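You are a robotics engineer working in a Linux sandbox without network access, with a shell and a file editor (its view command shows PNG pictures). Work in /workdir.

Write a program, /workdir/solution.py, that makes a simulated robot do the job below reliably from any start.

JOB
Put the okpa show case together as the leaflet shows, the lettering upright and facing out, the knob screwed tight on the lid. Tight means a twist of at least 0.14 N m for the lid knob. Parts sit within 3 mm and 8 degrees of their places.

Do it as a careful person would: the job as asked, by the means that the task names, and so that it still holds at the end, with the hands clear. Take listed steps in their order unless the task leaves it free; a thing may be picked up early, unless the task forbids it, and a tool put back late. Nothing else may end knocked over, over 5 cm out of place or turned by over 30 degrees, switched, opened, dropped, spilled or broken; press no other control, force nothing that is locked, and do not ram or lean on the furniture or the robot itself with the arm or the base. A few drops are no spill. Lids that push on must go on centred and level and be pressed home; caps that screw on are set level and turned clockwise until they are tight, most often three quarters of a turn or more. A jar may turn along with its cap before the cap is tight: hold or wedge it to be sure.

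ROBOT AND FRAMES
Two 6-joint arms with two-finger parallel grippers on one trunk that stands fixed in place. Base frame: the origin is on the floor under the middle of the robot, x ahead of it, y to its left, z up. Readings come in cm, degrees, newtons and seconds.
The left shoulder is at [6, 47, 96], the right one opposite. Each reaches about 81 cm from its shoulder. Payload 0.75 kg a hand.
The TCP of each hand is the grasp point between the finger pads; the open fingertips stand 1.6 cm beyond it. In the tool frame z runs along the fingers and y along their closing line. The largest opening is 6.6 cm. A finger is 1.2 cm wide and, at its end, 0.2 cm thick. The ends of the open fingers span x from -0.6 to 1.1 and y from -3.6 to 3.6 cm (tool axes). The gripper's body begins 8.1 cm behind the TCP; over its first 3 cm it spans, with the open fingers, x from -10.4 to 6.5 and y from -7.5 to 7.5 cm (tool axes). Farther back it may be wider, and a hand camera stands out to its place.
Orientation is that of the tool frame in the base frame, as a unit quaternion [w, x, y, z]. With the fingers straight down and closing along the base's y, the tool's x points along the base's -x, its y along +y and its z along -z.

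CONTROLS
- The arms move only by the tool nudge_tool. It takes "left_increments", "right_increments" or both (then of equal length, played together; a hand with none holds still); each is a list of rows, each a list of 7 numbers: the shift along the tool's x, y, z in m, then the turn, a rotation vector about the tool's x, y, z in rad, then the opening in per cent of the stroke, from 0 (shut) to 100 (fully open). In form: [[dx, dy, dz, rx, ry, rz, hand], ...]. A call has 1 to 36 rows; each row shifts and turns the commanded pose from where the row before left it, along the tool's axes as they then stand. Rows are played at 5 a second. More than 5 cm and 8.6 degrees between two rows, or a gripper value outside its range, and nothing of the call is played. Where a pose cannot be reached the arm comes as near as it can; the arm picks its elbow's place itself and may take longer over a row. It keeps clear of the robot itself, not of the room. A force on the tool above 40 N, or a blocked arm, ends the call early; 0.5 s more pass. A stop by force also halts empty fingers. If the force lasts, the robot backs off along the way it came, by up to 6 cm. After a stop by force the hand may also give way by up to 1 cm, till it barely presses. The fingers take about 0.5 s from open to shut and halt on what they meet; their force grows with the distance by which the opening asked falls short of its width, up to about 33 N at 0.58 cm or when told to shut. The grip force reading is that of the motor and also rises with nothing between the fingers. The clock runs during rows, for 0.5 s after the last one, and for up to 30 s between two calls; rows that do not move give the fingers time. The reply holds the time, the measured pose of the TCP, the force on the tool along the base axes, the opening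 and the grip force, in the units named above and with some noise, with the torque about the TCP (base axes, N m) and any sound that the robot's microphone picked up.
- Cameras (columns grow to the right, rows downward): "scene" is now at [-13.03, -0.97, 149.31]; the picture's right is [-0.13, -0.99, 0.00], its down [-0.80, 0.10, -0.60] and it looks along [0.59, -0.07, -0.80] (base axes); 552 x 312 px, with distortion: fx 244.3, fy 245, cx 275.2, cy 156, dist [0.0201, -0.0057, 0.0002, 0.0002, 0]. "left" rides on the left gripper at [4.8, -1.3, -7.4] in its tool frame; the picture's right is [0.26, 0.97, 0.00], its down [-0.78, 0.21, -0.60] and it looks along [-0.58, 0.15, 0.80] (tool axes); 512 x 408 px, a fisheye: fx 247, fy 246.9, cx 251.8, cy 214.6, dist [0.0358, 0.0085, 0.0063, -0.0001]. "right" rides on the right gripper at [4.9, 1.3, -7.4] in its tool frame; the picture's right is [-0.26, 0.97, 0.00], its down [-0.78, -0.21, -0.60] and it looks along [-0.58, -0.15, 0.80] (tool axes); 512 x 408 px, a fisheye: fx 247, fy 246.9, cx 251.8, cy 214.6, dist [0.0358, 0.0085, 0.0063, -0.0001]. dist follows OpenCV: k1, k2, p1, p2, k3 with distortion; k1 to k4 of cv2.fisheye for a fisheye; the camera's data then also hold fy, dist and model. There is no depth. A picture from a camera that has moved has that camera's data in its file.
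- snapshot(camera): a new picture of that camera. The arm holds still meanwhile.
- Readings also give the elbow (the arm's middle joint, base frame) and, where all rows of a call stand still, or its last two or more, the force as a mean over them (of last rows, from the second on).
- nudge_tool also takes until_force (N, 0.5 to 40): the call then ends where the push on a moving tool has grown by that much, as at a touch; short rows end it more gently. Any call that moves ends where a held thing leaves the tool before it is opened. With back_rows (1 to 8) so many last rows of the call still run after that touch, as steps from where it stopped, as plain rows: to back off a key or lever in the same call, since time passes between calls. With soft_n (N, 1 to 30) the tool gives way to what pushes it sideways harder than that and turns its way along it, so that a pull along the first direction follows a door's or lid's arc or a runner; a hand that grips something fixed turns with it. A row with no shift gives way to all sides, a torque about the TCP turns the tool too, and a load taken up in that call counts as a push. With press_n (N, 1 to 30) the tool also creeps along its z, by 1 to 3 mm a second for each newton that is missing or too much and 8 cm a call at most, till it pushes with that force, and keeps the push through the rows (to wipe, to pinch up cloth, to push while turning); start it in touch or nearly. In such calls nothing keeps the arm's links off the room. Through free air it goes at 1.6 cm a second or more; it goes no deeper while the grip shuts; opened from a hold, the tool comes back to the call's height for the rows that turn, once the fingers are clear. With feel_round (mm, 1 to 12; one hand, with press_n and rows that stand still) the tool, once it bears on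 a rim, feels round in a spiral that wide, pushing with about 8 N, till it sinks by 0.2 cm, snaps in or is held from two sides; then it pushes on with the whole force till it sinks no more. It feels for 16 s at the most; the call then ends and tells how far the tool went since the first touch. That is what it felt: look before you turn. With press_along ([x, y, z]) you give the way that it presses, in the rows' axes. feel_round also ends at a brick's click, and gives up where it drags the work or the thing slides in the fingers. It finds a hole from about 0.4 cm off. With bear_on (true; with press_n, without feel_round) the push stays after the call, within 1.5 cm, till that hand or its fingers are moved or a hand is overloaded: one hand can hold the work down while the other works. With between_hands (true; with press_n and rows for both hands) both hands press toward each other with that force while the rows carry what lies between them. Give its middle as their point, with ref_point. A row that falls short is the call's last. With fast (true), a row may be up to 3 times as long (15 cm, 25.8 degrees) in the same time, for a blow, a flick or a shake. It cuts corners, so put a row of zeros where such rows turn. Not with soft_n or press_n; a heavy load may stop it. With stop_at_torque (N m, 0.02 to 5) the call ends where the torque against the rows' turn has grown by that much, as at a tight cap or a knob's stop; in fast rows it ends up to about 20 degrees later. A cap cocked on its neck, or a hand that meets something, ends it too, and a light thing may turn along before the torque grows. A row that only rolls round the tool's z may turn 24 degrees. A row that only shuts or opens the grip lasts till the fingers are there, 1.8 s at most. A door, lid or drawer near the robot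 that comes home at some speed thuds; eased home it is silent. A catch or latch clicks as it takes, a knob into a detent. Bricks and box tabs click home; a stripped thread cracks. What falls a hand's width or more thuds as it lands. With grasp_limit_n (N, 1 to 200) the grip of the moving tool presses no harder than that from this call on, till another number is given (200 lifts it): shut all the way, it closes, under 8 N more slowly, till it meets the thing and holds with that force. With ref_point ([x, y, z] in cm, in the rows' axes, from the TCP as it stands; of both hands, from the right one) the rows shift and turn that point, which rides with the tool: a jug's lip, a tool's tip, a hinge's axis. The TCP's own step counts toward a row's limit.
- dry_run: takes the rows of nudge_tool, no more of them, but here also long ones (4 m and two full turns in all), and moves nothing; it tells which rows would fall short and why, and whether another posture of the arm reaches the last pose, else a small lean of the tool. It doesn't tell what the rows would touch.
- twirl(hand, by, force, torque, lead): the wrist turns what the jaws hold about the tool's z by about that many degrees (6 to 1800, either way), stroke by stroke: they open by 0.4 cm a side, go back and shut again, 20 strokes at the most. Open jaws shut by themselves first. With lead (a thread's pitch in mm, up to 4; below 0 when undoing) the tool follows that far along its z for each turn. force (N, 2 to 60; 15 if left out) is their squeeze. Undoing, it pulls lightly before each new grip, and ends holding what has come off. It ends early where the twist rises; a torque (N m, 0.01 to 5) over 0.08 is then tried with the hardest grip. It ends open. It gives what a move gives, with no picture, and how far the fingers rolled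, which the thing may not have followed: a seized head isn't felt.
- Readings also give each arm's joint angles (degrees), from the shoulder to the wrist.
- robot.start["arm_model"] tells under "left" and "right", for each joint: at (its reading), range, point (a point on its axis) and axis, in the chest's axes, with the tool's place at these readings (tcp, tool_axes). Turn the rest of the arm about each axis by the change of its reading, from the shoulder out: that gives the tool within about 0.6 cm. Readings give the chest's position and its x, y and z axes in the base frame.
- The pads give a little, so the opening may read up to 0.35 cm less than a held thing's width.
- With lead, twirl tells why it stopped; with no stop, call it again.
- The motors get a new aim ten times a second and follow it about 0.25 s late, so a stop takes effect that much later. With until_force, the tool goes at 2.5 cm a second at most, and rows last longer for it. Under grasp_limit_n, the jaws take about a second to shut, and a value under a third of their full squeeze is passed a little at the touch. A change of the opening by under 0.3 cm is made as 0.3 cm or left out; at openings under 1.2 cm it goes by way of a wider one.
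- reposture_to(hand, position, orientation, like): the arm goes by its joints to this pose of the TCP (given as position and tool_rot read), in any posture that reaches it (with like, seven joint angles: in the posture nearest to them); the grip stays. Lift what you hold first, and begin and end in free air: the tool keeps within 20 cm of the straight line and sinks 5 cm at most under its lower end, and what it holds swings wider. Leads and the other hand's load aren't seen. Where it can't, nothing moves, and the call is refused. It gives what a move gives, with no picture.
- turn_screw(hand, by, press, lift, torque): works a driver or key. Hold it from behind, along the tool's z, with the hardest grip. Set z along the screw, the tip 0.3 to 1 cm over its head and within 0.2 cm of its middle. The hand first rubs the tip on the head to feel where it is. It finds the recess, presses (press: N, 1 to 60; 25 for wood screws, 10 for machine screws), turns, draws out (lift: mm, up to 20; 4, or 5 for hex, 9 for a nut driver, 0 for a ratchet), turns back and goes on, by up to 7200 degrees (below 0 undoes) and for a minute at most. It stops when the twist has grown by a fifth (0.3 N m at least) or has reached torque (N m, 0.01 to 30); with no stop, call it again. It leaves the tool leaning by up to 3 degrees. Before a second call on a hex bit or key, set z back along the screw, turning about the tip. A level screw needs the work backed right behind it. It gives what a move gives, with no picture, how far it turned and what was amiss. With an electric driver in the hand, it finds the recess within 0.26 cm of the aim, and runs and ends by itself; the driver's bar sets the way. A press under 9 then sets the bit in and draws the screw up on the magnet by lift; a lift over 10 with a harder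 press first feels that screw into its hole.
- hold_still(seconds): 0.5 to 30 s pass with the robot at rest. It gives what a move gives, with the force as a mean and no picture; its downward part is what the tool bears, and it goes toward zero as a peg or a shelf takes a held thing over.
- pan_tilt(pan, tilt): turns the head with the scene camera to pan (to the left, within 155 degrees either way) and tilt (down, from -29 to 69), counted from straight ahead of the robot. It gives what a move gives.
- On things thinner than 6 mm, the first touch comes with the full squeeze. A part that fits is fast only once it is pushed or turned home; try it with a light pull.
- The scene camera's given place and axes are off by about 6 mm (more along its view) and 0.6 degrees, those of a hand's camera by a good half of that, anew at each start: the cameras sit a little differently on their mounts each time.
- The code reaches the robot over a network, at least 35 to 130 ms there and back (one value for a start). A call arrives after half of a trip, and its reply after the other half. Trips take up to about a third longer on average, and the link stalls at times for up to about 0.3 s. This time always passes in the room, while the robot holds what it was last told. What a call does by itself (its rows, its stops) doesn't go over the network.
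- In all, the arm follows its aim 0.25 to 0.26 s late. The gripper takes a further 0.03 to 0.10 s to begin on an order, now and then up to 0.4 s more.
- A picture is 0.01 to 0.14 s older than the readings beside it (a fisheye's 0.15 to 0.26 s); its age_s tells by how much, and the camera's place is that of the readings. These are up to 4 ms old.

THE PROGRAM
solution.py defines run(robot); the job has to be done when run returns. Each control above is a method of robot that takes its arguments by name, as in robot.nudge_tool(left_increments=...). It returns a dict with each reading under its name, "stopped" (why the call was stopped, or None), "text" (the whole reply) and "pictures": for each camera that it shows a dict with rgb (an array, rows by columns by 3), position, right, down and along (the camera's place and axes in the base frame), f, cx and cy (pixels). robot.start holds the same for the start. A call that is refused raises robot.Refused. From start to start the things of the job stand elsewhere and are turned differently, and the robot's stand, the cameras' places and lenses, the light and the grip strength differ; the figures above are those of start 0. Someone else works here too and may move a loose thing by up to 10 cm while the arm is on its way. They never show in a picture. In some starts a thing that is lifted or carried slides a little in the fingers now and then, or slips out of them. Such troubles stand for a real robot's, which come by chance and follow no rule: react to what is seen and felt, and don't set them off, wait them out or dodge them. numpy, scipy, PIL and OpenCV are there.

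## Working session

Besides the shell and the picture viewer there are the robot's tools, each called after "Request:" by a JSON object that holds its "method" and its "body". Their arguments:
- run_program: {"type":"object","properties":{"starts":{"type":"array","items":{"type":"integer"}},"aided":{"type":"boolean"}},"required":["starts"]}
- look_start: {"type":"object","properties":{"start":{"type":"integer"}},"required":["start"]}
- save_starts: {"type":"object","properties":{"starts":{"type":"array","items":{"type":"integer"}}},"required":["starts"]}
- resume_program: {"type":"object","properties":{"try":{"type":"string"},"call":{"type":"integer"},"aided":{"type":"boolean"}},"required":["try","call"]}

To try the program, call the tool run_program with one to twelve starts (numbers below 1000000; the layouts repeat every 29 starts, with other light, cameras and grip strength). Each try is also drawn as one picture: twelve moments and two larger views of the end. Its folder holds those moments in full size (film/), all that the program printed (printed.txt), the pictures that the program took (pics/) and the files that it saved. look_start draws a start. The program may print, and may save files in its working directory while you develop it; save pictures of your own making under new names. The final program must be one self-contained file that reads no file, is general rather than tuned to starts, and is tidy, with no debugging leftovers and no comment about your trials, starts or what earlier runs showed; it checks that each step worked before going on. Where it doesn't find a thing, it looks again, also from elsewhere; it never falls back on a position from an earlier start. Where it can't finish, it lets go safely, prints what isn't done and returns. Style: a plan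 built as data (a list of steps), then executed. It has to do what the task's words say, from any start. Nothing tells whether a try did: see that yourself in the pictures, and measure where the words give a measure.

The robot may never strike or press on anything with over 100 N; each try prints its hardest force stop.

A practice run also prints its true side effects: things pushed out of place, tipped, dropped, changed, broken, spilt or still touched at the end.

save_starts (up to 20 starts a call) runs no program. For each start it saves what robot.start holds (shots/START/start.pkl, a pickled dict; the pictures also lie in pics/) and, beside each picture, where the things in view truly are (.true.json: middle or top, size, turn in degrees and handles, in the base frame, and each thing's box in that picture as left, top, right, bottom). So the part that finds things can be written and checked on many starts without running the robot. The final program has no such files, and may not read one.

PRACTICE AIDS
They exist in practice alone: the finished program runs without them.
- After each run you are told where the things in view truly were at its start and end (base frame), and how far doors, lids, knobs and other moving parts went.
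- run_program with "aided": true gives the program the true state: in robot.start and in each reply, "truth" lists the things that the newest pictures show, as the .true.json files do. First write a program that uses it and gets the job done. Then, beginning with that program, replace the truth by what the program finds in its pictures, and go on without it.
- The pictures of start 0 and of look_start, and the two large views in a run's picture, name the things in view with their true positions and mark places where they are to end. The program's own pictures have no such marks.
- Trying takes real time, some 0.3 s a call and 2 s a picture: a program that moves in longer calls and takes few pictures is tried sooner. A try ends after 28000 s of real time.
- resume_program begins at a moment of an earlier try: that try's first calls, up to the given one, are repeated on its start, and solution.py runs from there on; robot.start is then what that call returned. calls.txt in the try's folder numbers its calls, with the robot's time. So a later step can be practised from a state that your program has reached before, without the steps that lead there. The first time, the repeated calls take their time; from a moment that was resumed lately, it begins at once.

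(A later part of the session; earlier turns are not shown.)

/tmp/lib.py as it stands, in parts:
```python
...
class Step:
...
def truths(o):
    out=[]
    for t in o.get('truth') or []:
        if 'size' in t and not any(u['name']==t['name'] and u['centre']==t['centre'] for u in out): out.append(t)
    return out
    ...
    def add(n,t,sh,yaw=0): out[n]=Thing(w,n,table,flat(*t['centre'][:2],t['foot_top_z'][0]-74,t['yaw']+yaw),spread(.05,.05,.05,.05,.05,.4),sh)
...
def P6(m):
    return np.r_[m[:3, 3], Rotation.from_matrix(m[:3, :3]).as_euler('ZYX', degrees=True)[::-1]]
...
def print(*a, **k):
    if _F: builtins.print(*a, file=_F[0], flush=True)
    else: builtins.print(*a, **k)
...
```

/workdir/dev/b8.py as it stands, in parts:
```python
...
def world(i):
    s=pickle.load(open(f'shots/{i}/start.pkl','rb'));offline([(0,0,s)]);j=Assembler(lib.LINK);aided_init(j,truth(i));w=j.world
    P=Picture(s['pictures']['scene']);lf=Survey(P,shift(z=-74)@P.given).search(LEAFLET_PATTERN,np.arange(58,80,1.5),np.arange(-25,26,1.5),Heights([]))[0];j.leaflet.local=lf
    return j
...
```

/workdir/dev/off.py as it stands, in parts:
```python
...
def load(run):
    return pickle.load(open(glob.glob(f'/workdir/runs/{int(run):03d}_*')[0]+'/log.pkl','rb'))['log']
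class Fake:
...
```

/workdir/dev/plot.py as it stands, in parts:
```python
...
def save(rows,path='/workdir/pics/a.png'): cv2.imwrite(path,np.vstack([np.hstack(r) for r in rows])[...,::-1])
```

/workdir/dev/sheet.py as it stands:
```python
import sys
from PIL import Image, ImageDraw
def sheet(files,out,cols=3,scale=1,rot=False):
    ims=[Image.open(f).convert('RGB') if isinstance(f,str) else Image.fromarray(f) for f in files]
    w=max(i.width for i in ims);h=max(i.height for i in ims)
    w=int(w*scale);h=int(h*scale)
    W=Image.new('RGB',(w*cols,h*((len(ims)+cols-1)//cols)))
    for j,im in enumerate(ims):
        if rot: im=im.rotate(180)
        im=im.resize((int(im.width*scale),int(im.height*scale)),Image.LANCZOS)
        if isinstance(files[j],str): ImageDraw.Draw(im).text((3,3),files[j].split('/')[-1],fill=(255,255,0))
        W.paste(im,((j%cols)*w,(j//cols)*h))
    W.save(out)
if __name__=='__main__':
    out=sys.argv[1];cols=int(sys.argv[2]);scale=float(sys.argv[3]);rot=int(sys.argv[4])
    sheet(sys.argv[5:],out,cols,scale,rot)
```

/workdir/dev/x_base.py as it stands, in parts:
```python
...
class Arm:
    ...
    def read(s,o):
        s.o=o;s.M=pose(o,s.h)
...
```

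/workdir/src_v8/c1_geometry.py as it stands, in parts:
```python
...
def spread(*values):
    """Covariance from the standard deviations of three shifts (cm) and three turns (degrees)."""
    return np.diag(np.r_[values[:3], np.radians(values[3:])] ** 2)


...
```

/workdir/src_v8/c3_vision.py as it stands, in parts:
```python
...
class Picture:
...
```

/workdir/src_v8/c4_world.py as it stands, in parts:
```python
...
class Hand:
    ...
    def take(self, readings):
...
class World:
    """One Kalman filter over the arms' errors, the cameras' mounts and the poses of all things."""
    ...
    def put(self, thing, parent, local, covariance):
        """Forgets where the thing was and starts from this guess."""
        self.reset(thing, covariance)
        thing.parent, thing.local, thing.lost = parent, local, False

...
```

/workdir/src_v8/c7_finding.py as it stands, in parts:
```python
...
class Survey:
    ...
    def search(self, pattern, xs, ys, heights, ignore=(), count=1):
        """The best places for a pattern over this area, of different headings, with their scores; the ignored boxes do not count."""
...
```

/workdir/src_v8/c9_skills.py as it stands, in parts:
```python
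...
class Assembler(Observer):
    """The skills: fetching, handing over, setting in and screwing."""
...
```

```bash
cd /workdir && export OMP_NUM_THREADS=1 && cat src/c7_finding.py; ls runs/036_start105/pics | grep scene.png | tr '\n' ' '
```

```text
# ------------------------------------------------------------------------------------------ finding

TABLE_AREA = np.arange(24, 82, 1.5), np.arange(-63, 64, 1.5)


def filled(half_x, half_y, z, count=5):
    return grid(np.linspace(-half_x, half_x, count), np.linspace(-half_y, half_y, count), [z])


def ring(half_x, half_y, z, count=6):
    corners = np.c_[oblong(half_x, half_y), np.full(4, z)]
    return np.linspace(corners, np.roll(corners, 1, 0), count, endpoint=False).reshape(-1, 3)


@dataclass
class Pattern:
    """How a thing looks from afar: patches (points, tint, weight), the headings to try, the score that it needs, and its sole."""
    patches: list
    headings: range
    enough: float
    sole: np.ndarray


def rim_pattern(height, white):
    rim = [(ring(*SOCKET_AT + step, height), 'blue', 0.5) for step in (-0.7, 0.7)]
    return Pattern(rim + [(ring(15.2, 11.7, height / 2), 'blue', -0.6), (ring(7.5, 4, height), 'blue', -0.6), (filled(8, 4.5, height), 'white', white)],
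                   range(0, 180, 6), 0.55 + 0.75 * max(white, 0), ring(*SOCKET_AT, 0))


def leaflet_pattern():
    """Only its lower half stands out against the table."""
    def lower(points):
        return apply(turn('y', LEAFLET_LEAN) @ shift(z=LEAFLET[1] / 2) @ turn('y', -90), points[points[:, 0] < 0])

    return Pattern([(lower(ring(14.4, 19.9, 0, 14)), 'white', 0.7), (lower(filled(11, 17, 0, 8)), 'white', 0.3),
                    (lower(ring(16.8, 22.3, 0, 14)), 'white', -0.8)], range(-30, 31, 5), 0.4, np.zeros((1, 3)))


PLINTH_PATTERN, FRAME_PATTERN, LEAFLET_PATTERN = rim_pattern(PLINTH_TOP, 0.6), rim_pattern(FRAME_HEIGHT, -0.3), leaflet_pattern()
BOARD_PATTERN = Pattern([(ring(15, 13, BOARD_TOP, 10), 'wood', 0.5), (ring(15, 13, BOARD_TOP, 10), 'any', 0.3), (filled(12, 10, BOARD_TOP), 'any', 0.3),
                         (ring(17.5, 15.5, 0.5, 10), 'wood', -0.7)], range(-30, 31, 5), 0.4, np.zeros((1, 3)))
LETTERING = grid([PANE_STANDS[0][0, 3]], np.linspace(-8, 8, 17), [8.4, 9.9]), 'red', 0.5
PANE_BOARD_PATTERN = replace(BOARD_PATTERN, patches=BOARD_PATTERN.patches + [LETTERING])
LID_PATTERN = Pattern([(ring(10.2, 6.7, LID_PLATE[1]), 'white', 0.6), (ring(6, 4, LID_PLATE[1]), 'white', 0.4),
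                       (ring(12.5, 9, 1), 'white', -0.6)], range(0, 180, 6), 0.4, filled(9.4, 5.9, 0, 9))
KNOB_PATTERN = Pattern([(ring(0.7, 0.7, 1.5, 2), 'red', 1), (ring(2.8, 2.8, 1.2, 3), 'red', -1.5)], range(1), 0.5, ring(0.5, 0.5, 0, 1))
LYING_PATTERN = Pattern([(grid(np.linspace(-7, 7, 15), [-0.6, 0, 0.6], [1.2]), 'changed', 1), (ring(10, 3, 1, 10), 'changed', -0.6)],
                        range(0, 180, 9), 0.25, grid(np.linspace(-7.5, 7.5, 31), [-0.4, 0.4], [0]))
STANDING_PATTERN = Pattern([(grid([0], [-0.6, 0, 0.6], np.linspace(0, POST_LENGTH, 15)), 'changed', 1),
                            (apply(turn('y', -90) @ shift(POST_LENGTH / 2), ring(12, 3, 0, 10)), 'changed', -0.6)],
                           range(1), 0.4, ring(0.5, 0.5, 0, 1))
POST_LYING = shift(-POST_LENGTH / 2, 0, POST_HALF) @ turn('y', 90)


class Heights:
    """A map of how high the given boxes stand above the table."""
    CELL, CORNER = 0.25, np.array([0.0, -100.0])

    def __init__(self, boxes):
        self.map = np.zeros((480, 800), np.float32)
        tops = [apply(at, grid(*zip(low, high))) for at, (low, high) in boxes]
        for corners in sorted(tops, key=lambda corners: corners[:, 2].max()):
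            cells = np.rint((corners[:, :2] - self.CORNER) / self.CELL).astype(np.int32)
            cv2.fillConvexPoly(self.map, cv2.convexHull(cells[:, ::-1].copy()), float(corners[:, 2].max()))

    def under(self, points):
        cells = np.clip(np.rint((points[..., :2] - self.CORNER) / self.CELL).astype(int), 0, np.array(self.map.shape) - 1)
        return self.map[cells[..., 0], cells[..., 1]]

    def rest(self, place, sole):
        """The pose in which a thing with this sole comes to rest when it is let down at this level place."""
        slopes = [(-0.5, 0.5) if extent > 4 else (0, 0) for extent in np.ptp(sole[:, :2], axis=0)]
        points, levers = apply(place, sole), np.c_[np.ones(len(sole)), sole[:, :2]]
        rise, slope_x, slope_y = linprog([1, 0, 0], -levers, points[:, 2] - self.under(points), bounds=[(None, None), *slopes]).x
        return place @ exp(np.r_[0, 0, rise, np.arctan(slope_y), -np.arctan(slope_x), 0])


class Survey:
    """A picture as maps of how blue, wooden, red and white it is beside the table; the camera's pose is in the table's frame."""

    def __init__(self, picture, camera, front=None):
        self.picture, self.eye, self.back = picture, camera[:3, 3], inv(camera)
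        pixels = self.pixels(grid(*TABLE_AREA, [0]))
        self.table = np.median(picture.colours(pixels[None, picture.contains(pixels)])[0], 0)
        red, green, blue = np.moveaxis((picture.rgb + 3) / (self.table + 3), -1, 0)
        total = red + green + blue
        coolness, redness = (blue - red) / total, ramp((red - green) / total, 0.15, 0.25)
        self.maps = {'blue': ramp(coolness, 0.08, 0.16), 'red': redness,
                     'wood': ramp(-coolness, 0.07, 0.13) * ramp(coolness, -0.33, -0.27) * (1 - redness),
                     'white': ramp(np.log(total / 3), 0.05, 0.22) * ramp(np.abs(coolness), 0.13, 0.07)}
        self.maps['any'] = np.max([*self.maps.values(), ramp((2 * green - red - blue) / total, 0.03, 0.06)], 0)
        self.front = self.front_edge() if front is None else front

    def compare(self, earlier):
        """Adds a map of what has changed since an earlier picture from the same place, leaving out soft shadows."""
        change = np.log((self.picture.rgb + 15) / (earlier.rgb + 15))
        change = cv2.GaussianBlur(change, (0, 0), 0.7) - cv2.medianBlur(np.uint8(np.clip(128 + 200 * change, 0, 255)), 21) / 200 + 0.64
        self.maps['changed'] = ramp(np.linalg.norm(change, axis=2), 0.06, 0.2)

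    def front_edge(self):
        """Going away from the robot, the x at which the dark before the table gives way to its top."""
        xs, ys = np.arange(20, 40, 0.2), np.arange(-24, 25, 2)
        light = self.picture.colours(self.pixels(grid(xs, ys, [0])).reshape(len(xs), len(ys), 2)).sum(2)
        return xs[np.argmax(np.percentile(light, 60, axis=1) > 0.72 * self.table.sum())] + 0.3

    def along_sight(self, place, height):
        """The place at another height that looks the same from the camera."""
        sight = place[:3, 3] - self.eye
        return shift(*sight * (height - place[2, 3]) / sight[2]) @ place

    def pixels(self, points):
        return self.picture.project(apply(self.back, points))

    def mask(self, boxes):
        """1 in the picture, but 0 over these boxes."""
        out = np.ones(self.picture.rgb.shape[:2], np.float32)
        for at, (low, high) in boxes:
            outline = self.pixels(apply(at, box_points(low - 0.5, high + 0.5, 6)))
            cv2.fillConvexPoly(out, cv2.convexHull(np.rint(outline).astype(np.int32)), 0)
        return out

    def search(self, pattern, xs, ys, heights, ignore=(), count=1):
        """The best places for a pattern over this area, of different headings, with their scores; the ignored boxes do not count."""
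        mask = self.mask(ignore)
        maps = {tint: (self.maps[tint] * mask).astype(np.float32) for _, tint, _ in pattern.patches}

        def rate(options):
            places = turn('z', options[:, 2])
            places[:, :2, 3] = options[:, :2]
            places[:, 2, 3] = np.percentile(heights.under(apply(places, pattern.sole)), 65, axis=1)
            scores = 0
            for points, tint, weight in pattern.patches:
                points = apply(places, points)
                columns, rows = np.moveaxis(self.pixels(points).astype(np.float32), -1, 0)
                scores += weight * (cv2.remap(maps[tint], columns, rows, cv2.INTER_LINEAR) * (points[..., 0] > self.front)).mean(1)
            return options[scores.argmax()], places[scores.argmax()], scores.max()

        best, *others = sorted((rate(grid(xs, ys, [yaw])) for yaw in pattern.headings), key=lambda result: -result[2])
        for step in (0.5, 0.2):
            steps = step * np.arange(-3, 4)
            best = rate(best[0] + grid(steps, steps, 3 * steps * (len(pattern.headings) > 1)))
        return [(place, score) for _, place, score in [best] + others[:count - 1] if score >= pattern.enough]


000_scene.png 006_scene.png 007_scene.png 064_scene.png 071_scene.png 129_scene.png 135_scene.png 142_scene.png 149_scene.png 200_scene.png 210_scene.png 212_scene.png 
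```

```bash
cd /workdir && export OMP_NUM_THREADS=1 && cat > dev/re1.py <<'E'
exec(open('/workdir/dev/off.py').read())
import json
from PIL import Image
def pic(run,name):
    d=json.load(open(f'runs/{run}/pics/{name}.json'));d['rgb']=np.array(Image.open(f'runs/{run}/pics/{name}.png').convert('RGB'));return Picture(d)
E
cat > /tmp/a.py <<'E'
exec(open('/workdir/dev/re1.py').read())
log=pickle.load(open('runs/037_start105/log.pkl','rb'))['log']
lib.LINK=Fake(log[0][2]);lib.VERBOSE=0;World.seen=lambda s,p,c,t,r:print('   seen',t.name,r and ('%.2f'%r.share,r.good,r.found.sum()));World.jumped=lambda *a:None
for f in sorted(glob.glob('runs/036_start105/pics/*scene.png'))[2:6]:
    print(f)
    j=Assembler(lib.LINK);p=pic('036_start105',f.split('/')[-1][:-4])
    for a,c in zip(j.arms,(1,2)): a.take(log[2][2])
    j.world.put(j.scene_camera,None,p.given,spread(0.6, 0.6, 0.9, 0.6, 0.6, 0.6));j.snapshot=lambda arm=None:(p,j.scene_camera)
    j.search(None)
    print([(t.name,P6(t.pose)[[0,1,5]]) for t in (*j.boards,j.plinth,j.frame)])
E
python3 /tmp/a.py | grep -v "leaflet\|lid\|knob" | cut -c1-230; python3 -c "
from PIL import Image
a=Image.open('runs/036_start105/pics/007_scene.png').crop((130,70,410,220)).resize((1120,600),Image.LANCZOS);a.save('pics/a.png')"
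```

```text
runs/036_start105/pics/007_scene.png
  locate post board [(array([ 63.2,  60.2,   0. ,   0. ,   0. , -36.3]), '0.64')]
  locate pane board [(array([ 47.7, -36.5,   0. ,   0. ,   0. ,  -8.9]), '0.91')]
  locate plinth [(array([49.2, -5.5,  0. ,  0. ,  0. ,  3. ]), '1.59')]
  locate top frame [(array([42.5, 23.2,  0. ,  0. ,  0. , 91.2]), '1.00')]
   seen top frame ('1.00', np.True_, np.int64(100))
   seen plinth ('0.97', np.True_, np.int64(76))
   seen pane board ('0.72', np.True_, np.int64(41))
   seen post board ('0.25', np.False_, np.int64(13))
[('post board', array([ 63.33,  59.86, -36.3 ])), ('pane board', array([ 48.52, -37.59,  -8.97])), ('plinth', array([49.81, -5.91,  3.72])), ('top frame', array([ 43.25,  22.9 , -89.84]))]
runs/036_start105/pics/064_scene.png
  locate post board [(array([43.7, 28.7,  0. ,  0. ,  0. ,  0. ]), '0.64')]
  locate pane board [(array([ 47.5, -36.5,   0. ,   0. ,   0. ,  -8.9]), '0.91')]
  locate plinth [(array([41.8,  9.5,  0. ,  0. ,  0. ,  3.6]), '1.51')]
  locate top frame [(array([38. , 33.5,  0.9,  0. ,  0. , 90.6]), '1.00')]
   seen top frame ('0.93', np.True_, np.int64(98))
   seen plinth ('1.00', np.True_, np.int64(72))
   seen pane board ('0.79', np.True_, np.int64(48))
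   seen post board ('0.79', np.True_, np.int64(31))
[('post board', array([43.65, 30.02, -0.63])), ('pane board', array([ 48.11, -37.05,  -8.85])), ('plinth', array([42.13, 10.14,  2.84])), ('top frame', array([ 38.65,  34.22, -89.85]))]
runs/036_start105/pics/071_scene.png
  locate post board [(array([43.7, 28.7,  0. ,  0. ,  0. ,  0. ]), '0.64')]
  locate pane board [(array([ 47.6, -36.5,   0. ,   0. ,   0. ,  -8.6]), '0.90')]
  locate plinth [(array([41.8,  9.5,  0. ,  0. ,  0. ,  3.6]), '1.51')]
  locate top frame [(array([38. , 33.5,  0.9,  0. ,  0. , 90.6]), '1.00')]
   seen top frame ('0.94', np.True_, np.int64(99))
   seen plinth ('1.00', np.True_, np.int64(72))
   seen pane board ('0.74', np.True_, np.int64(42))
   seen post board ('0.67', np.True_, np.int64(26))
[('post board', array([43.55, 30.04, -0.89])), ('pane board', array([ 47.98, -37.02,  -8.92])), ('plinth', array([42.09, 10.16,  2.86])), ('top frame', array([ 38.62,  34.25, -89.84]))]
runs/036_start105/pics/129_scene.png
  locate post board [(array([43.7, 28.5,  0. ,  0. ,  0. ,  0. ]), '0.61')]
  locate pane board [(array([ 47.7, -36.5,   0. ,   0. ,   0. ,  -8.9]), '0.91')]
  locate plinth [(array([41.8,  9.5,  0. ,  0. ,  0. ,  3.6]), '1.50')]
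  locate top frame [(array([38. , 33.5,  0.9,  0. ,  0. , 90.6]), '1.00')]
   seen top frame ('0.93', np.True_, np.int64(98))
   seen plinth ('1.00', np.True_, np.int64(72))
   seen pane board ('0.78', np.True_, np.int64(45))
   seen post board ('0.79', np.True_, np.int64(31))
[('post board', array([43.72, 29.93, -0.57])), ('pane board', array([ 48.11, -37.1 ,  -8.81])), ('plinth', array([42.14, 10.08,  2.83])), ('top frame', array([ 38.65,  34.13, -89.76]))]
```

View /workdir/pics/a.png

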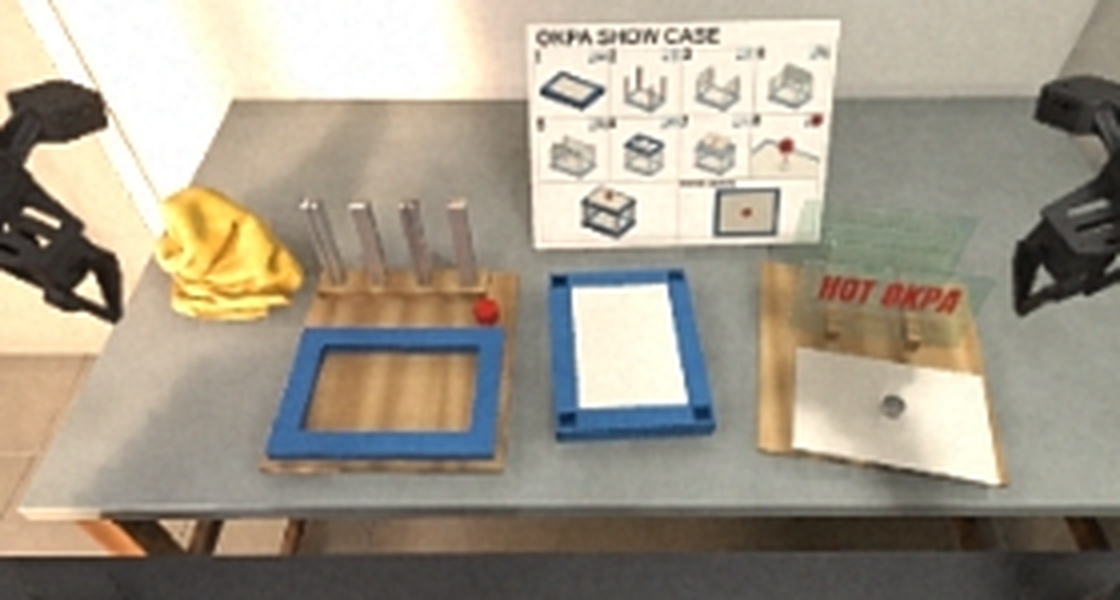

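```bash
cd /workdir && export OMP_NUM_THREADS=1 && cat > dev/coll.py <<'E'
exec(open('/workdir/dev/re1.py').read())
T={}
for d in glob.glob('shots/*'):
    out=[]
    for f in glob.glob(d+'/pics/*.true.json')+glob.glob(d+'/*.true.json'):
        x=json.load(open(f));out+=x if isinstance(x,list) else x.get('things',[])
    T.setdefault(int(d.split('/')[1])%29,[]).extend(out)
data=[];have=set()
for d in sorted(glob.glob('runs/*'),reverse=True):
    n=int(d.split('start')[1]);fs=sorted(glob.glob(d+'/pics/00[5-9]_scene.png'))
    if not fs or (n in have and d[5:8]!='036'): continue
    have.add(n);data.append((d[5:],n,pic(d[5:],fs[-1].split('/')[-1][:-4]).__dict__.get('x') or dict(json.load(open(fs[-1][:-3]+'json')),rgb=np.array(Image.open(fs[-1]).convert('RGB'))),truths({'truth':T[n%29]})))
pickle.dump(data,open('dev/scenes.pkl','wb'));print(len(data),sorted(have))
print(sorted({t['name'] for t in data[0][3]}))
E
python3 dev/coll.py | cut -c1-600; grep -n "^BOARD_HALF\|^POST_STANDS\|BOARD_HALF\b.*=\|RACK" src/c2_shapes.py | head; grep -n "def post_board_shape" -A14 src/c2_shapes.py
```

```text
111 [0, 1, 2, 3, 4, 5, 6, 7, 8, 9, 10, 11, 12, 13, 14, 15, 16, 17, 18, 19, 20, 21, 24, 26, 27, 29, 30, 31, 32, 33, 34, 35, 36, 37, 38, 39, 40, 41, 42, 43, 44, 45, 46, 47, 48, 49, 50, 51, 52, 53, 54, 55, 56, 57, 58, 59, 60, 61, 62, 63, 64, 65, 66, 67, 68, 69, 70, 71, 72, 73, 74, 75, 76, 77, 78, 79, 80, 81, 82, 83, 84, 85, 86, 87, 88, 89, 90, 91, 92, 93, 94, 95, 96, 97, 98, 99, 100, 101, 102, 103, 104, 105, 106, 107, 108, 109, 110, 111, 112]
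['corner post', 'lettered pane', 'lid knob', 'long plain pane', 'short pane', 'show case lid', 'show case plinth', 'top frame']
96:BOARD_HALF, BOARD_TOP, RACK_TOP = (16.0, 14.0), 0.9, 2.7
97:POST_RACK = block(2.3, 11.5, BOARD_TOP, RACK_TOP, 12.55, 1.5)
98:POST_STANDS = [flat(12.55, y, BOARD_TOP, yaw) for y, yaw in ((-7.5, 0), (-1.5, 180), (4.5, -90), (10.5, 90))]
153:    return Shape(prism(oblong(*BOARD_HALF), 0, BOARD_TOP, 'wood'), [block(*BOARD_HALF, 0, BOARD_TOP), POST_RACK])
152:def post_board_shape():
153-    return Shape(prism(oblong(*BOARD_HALF), 0, BOARD_TOP, 'wood'), [block(*BOARD_HALF, 0, BOARD_TOP), POST_RACK])
154-
155-
156-def pane_board_shape():
157-    """The panes stand in the slots of two combs."""
158-    plate, edges = block(*BOARD_HALF, 0, BOARD_TOP), prism(oblong(*BOARD_HALF), 0, BOARD_TOP, 'wood')
159-    teeth = [((b - a) / 2 - SLOT_HALF, (a + b) / 2, y) for a, b in zip(SLOTS, SLOTS[1:]) for y in (COMB_AT, -COMB_AT)]
160-    for half, x, y in teeth:
161-        edges += prism(oblong(half, COMB_HALF, x, y), BOARD_TOP, COMB_TOP, 'any', 'top sides')
162-    return Shape(edges, [plate] + [block(np.ptp(SLOTS) / 2 + 1.6, COMB_HALF, BOARD_TOP, COMB_TOP, np.mean(SLOTS), y) for y in (COMB_AT, -COMB_AT)],
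163-                 [plate] + [block(half, COMB_HALF, BOARD_TOP, COMB_TOP, x, y) for half, x, y in teeth])
164-
165-
166-def leaflet_shape():
```

```bash
cd /workdir && ls && wc -l src/* && cat src/c7_finding.py
```

```text
__pycache__
build.sh
dev
final_v1.py
pics
runs
shots
solution.py
src
src_v1
src_v2
src_v3
src_v4
src_v5
src_v6
src_v7
src_v8
start0
   181 src/c1_geometry.py
   183 src/c2_shapes.py
   218 src/c3_vision.py
   206 src/c4_world.py
   146 src/c5_arm.py
   327 src/c6_planning.py
   144 src/c7_finding.py
   447 src/c8_job.py
   477 src/c9_skills.py
  2329 total
# ------------------------------------------------------------------------------------------ finding

TABLE_AREA = np.arange(24, 82, 1.5), np.arange(-63, 64, 1.5)


def filled(half_x, half_y, z, count=5):
    return grid(np.linspace(-half_x, half_x, count), np.linspace(-half_y, half_y, count), [z])


def ring(half_x, half_y, z, count=6):
    corners = np.c_[oblong(half_x, half_y), np.full(4, z)]
    return np.linspace(corners, np.roll(corners, 1, 0), count, endpoint=False).reshape(-1, 3)


@dataclass
class Pattern:
    """How a thing looks from afar: patches (points, tint, weight), the headings to try, the score that it needs, and its sole."""
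    patches: list
    headings: range
    enough: float
    sole: np.ndarray


def rim_pattern(height, white):
    rim = [(ring(*SOCKET_AT + step, height), 'blue', 0.5) for step in (-0.7, 0.7)]
    return Pattern(rim + [(ring(15.2, 11.7, height / 2), 'blue', -0.6), (ring(7.5, 4, height), 'blue', -0.6), (filled(8, 4.5, height), 'white', white)],
                   range(0, 180, 6), 0.55 + 0.75 * max(white, 0), ring(*SOCKET_AT, 0))


def leaflet_pattern():
    """Only its lower half stands out against the table."""
    def lower(points):
        return apply(turn('y', LEAFLET_LEAN) @ shift(z=LEAFLET[1] / 2) @ turn('y', -90), points[points[:, 0] < 0])

    return Pattern([(lower(ring(14.4, 19.9, 0, 14)), 'white', 0.7), (lower(filled(11, 17, 0, 8)), 'white', 0.3),
                    (lower(ring(16.8, 22.3, 0, 14)), 'white', -0.8)], range(-30, 31, 5), 0.4, np.zeros((1, 3)))


PLINTH_PATTERN, FRAME_PATTERN, LEAFLET_PATTERN = rim_pattern(PLINTH_TOP, 0.6), rim_pattern(FRAME_HEIGHT, -0.3), leaflet_pattern()
BOARD_PATTERN = Pattern([(ring(15, 13, BOARD_TOP, 10), 'wood', 0.5), (ring(15, 13, BOARD_TOP, 10), 'any', 0.3), (filled(12, 10, BOARD_TOP), 'any', 0.3),
                         (ring(17.5, 15.5, 0.5, 10), 'wood', -0.7)], range(-30, 31, 5), 0.4, np.zeros((1, 3)))
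LETTERING = grid([PANE_STANDS[0][0, 3]], np.linspace(-8, 8, 17), [8.4, 9.9]), 'red', 0.5
PANE_BOARD_PATTERN = replace(BOARD_PATTERN, patches=BOARD_PATTERN.patches + [LETTERING])
LID_PATTERN = Pattern([(ring(10.2, 6.7, LID_PLATE[1]), 'white', 0.6), (ring(6, 4, LID_PLATE[1]), 'white', 0.4),
                       (ring(12.5, 9, 1), 'white', -0.6)], range(0, 180, 6), 0.4, filled(9.4, 5.9, 0, 9))
KNOB_PATTERN = Pattern([(ring(0.7, 0.7, 1.5, 2), 'red', 1), (ring(2.8, 2.8, 1.2, 3), 'red', -1.5)], range(1), 0.5, ring(0.5, 0.5, 0, 1))
LYING_PATTERN = Pattern([(grid(np.linspace(-7, 7, 15), [-0.6, 0, 0.6], [1.2]), 'changed', 1), (ring(10, 3, 1, 10), 'changed', -0.6)],
                        range(0, 180, 9), 0.25, grid(np.linspace(-7.5, 7.5, 31), [-0.4, 0.4], [0]))
STANDING_PATTERN = Pattern([(grid([0], [-0.6, 0, 0.6], np.linspace(0, POST_LENGTH, 15)), 'changed', 1),
                            (apply(turn('y', -90) @ shift(POST_LENGTH / 2), ring(12, 3, 0, 10)), 'changed', -0.6)],
                           range(1), 0.4, ring(0.5, 0.5, 0, 1))
POST_LYING = shift(-POST_LENGTH / 2, 0, POST_HALF) @ turn('y', 90)


class Heights:
    """A map of how high the given boxes stand above the table."""
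    CELL, CORNER = 0.25, np.array([0.0, -100.0])

    def __init__(self, boxes):
        self.map = np.zeros((480, 800), np.float32)
        tops = [apply(at, grid(*zip(low, high))) for at, (low, high) in boxes]
        for corners in sorted(tops, key=lambda corners: corners[:, 2].max()):
            cells = np.rint((corners[:, :2] - self.CORNER) / self.CELL).astype(np.int32)
            cv2.fillConvexPoly(self.map, cv2.convexHull(cells[:, ::-1].copy()), float(corners[:, 2].max()))

    def under(self, points):
        cells = np.clip(np.rint((points[..., :2] - self.CORNER) / self.CELL).astype(int), 0, np.array(self.map.shape) - 1)
        return self.map[cells[..., 0], cells[..., 1]]

    def rest(self, place, sole):
        """The pose in which a thing with this sole comes to rest when it is let down at this level place."""
        slopes = [(-0.5, 0.5) if extent > 4 else (0, 0) for extent in np.ptp(sole[:, :2], axis=0)]
        points, levers = apply(place, sole), np.c_[np.ones(len(sole)), sole[:, :2]]
        rise, slope_x, slope_y = linprog([1, 0, 0], -levers, points[:, 2] - self.under(points), bounds=[(None, None), *slopes]).x
        return place @ exp(np.r_[0, 0, rise, np.arctan(slope_y), -np.arctan(slope_x), 0])


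class Survey:
    """A picture as maps of how blue, wooden, red and white it is beside the table; the camera's pose is in the table's frame."""

    def __init__(self, picture, camera, front=None):
        self.picture, self.eye, self.back = picture, camera[:3, 3], inv(camera)
        pixels = self.pixels(grid(*TABLE_AREA, [0]))
        self.table = np.median(picture.colours(pixels[None, picture.contains(pixels)])[0], 0)
        red, green, blue = np.moveaxis((picture.rgb + 3) / (self.table + 3), -1, 0)
        total = red + green + blue
        coolness, redness = (blue - red) / total, ramp((red - green) / total, 0.15, 0.25)
        self.maps = {'blue': ramp(coolness, 0.08, 0.16), 'red': redness,
                     'wood': ramp(-coolness, 0.07, 0.13) * ramp(coolness, -0.33, -0.27) * (1 - redness),
                     'white': ramp(np.log(total / 3), 0.05, 0.22) * ramp(np.abs(coolness), 0.13, 0.07)}
        self.maps['any'] = np.max([*self.maps.values(), ramp((2 * green - red - blue) / total, 0.03, 0.06)], 0)
        self.front = self.front_edge() if front is None else front

    def compare(self, earlier):
        """Adds a map of what has changed since an earlier picture from the same place, leaving out soft shadows."""
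        change = np.log((self.picture.rgb + 15) / (earlier.rgb + 15))
        change = cv2.GaussianBlur(change, (0, 0), 0.7) - cv2.medianBlur(np.uint8(np.clip(128 + 200 * change, 0, 255)), 21) / 200 + 0.64
        self.maps['changed'] = ramp(np.linalg.norm(change, axis=2), 0.06, 0.2)

    def front_edge(self):
        """Going away from the robot, the x at which the dark before the table gives way to its top."""
        xs, ys = np.arange(20, 40, 0.2), np.arange(-24, 25, 2)
        light = self.picture.colours(self.pixels(grid(xs, ys, [0])).reshape(len(xs), len(ys), 2)).sum(2)
        return xs[np.argmax(np.percentile(light, 60, axis=1) > 0.72 * self.table.sum())] + 0.3

    def along_sight(self, place, height):
        """The place at another height that looks the same from the camera."""
        sight = place[:3, 3] - self.eye
        return shift(*sight * (height - place[2, 3]) / sight[2]) @ place

    def pixels(self, points):
        return self.picture.project(apply(self.back, points))

    def mask(self, boxes):
        """1 in the picture, but 0 over these boxes."""
        out = np.ones(self.picture.rgb.shape[:2], np.float32)
        for at, (low, high) in boxes:
            outline = self.pixels(apply(at, box_points(low - 0.5, high + 0.5, 6)))
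            cv2.fillConvexPoly(out, cv2.convexHull(np.rint(outline).astype(np.int32)), 0)
        return out

    def search(self, pattern, xs, ys, heights, ignore=(), count=1):
        """The best places for a pattern over this area, of different headings, with their scores; the ignored boxes do not count."""
        mask = self.mask(ignore)
        maps = {tint: (self.maps[tint] * mask).astype(np.float32) for _, tint, _ in pattern.patches}

        def rate(options):
            places = turn('z', options[:, 2])
            places[:, :2, 3] = options[:, :2]
            places[:, 2, 3] = np.percentile(heights.under(apply(places, pattern.sole)), 65, axis=1)
            scores = 0
            for points, tint, weight in pattern.patches:
                points = apply(places, points)
                columns, rows = np.moveaxis(self.pixels(points).astype(np.float32), -1, 0)
                scores += weight * (cv2.remap(maps[tint], columns, rows, cv2.INTER_LINEAR) * (points[..., 0] > self.front)).mean(1)
            return options[scores.argmax()], places[scores.argmax()], scores.max()

        best, *others = sorted((rate(grid(xs, ys, [yaw])) for yaw in pattern.headings), key=lambda result: -result[2])
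        for step in (0.5, 0.2):
            steps = step * np.arange(-3, 4)
            best = rate(best[0] + grid(steps, steps, 3 * steps * (len(pattern.headings) > 1)))
        return [(place, score) for _, place, score in [best] + others[:count - 1] if score >= pattern.enough]
```

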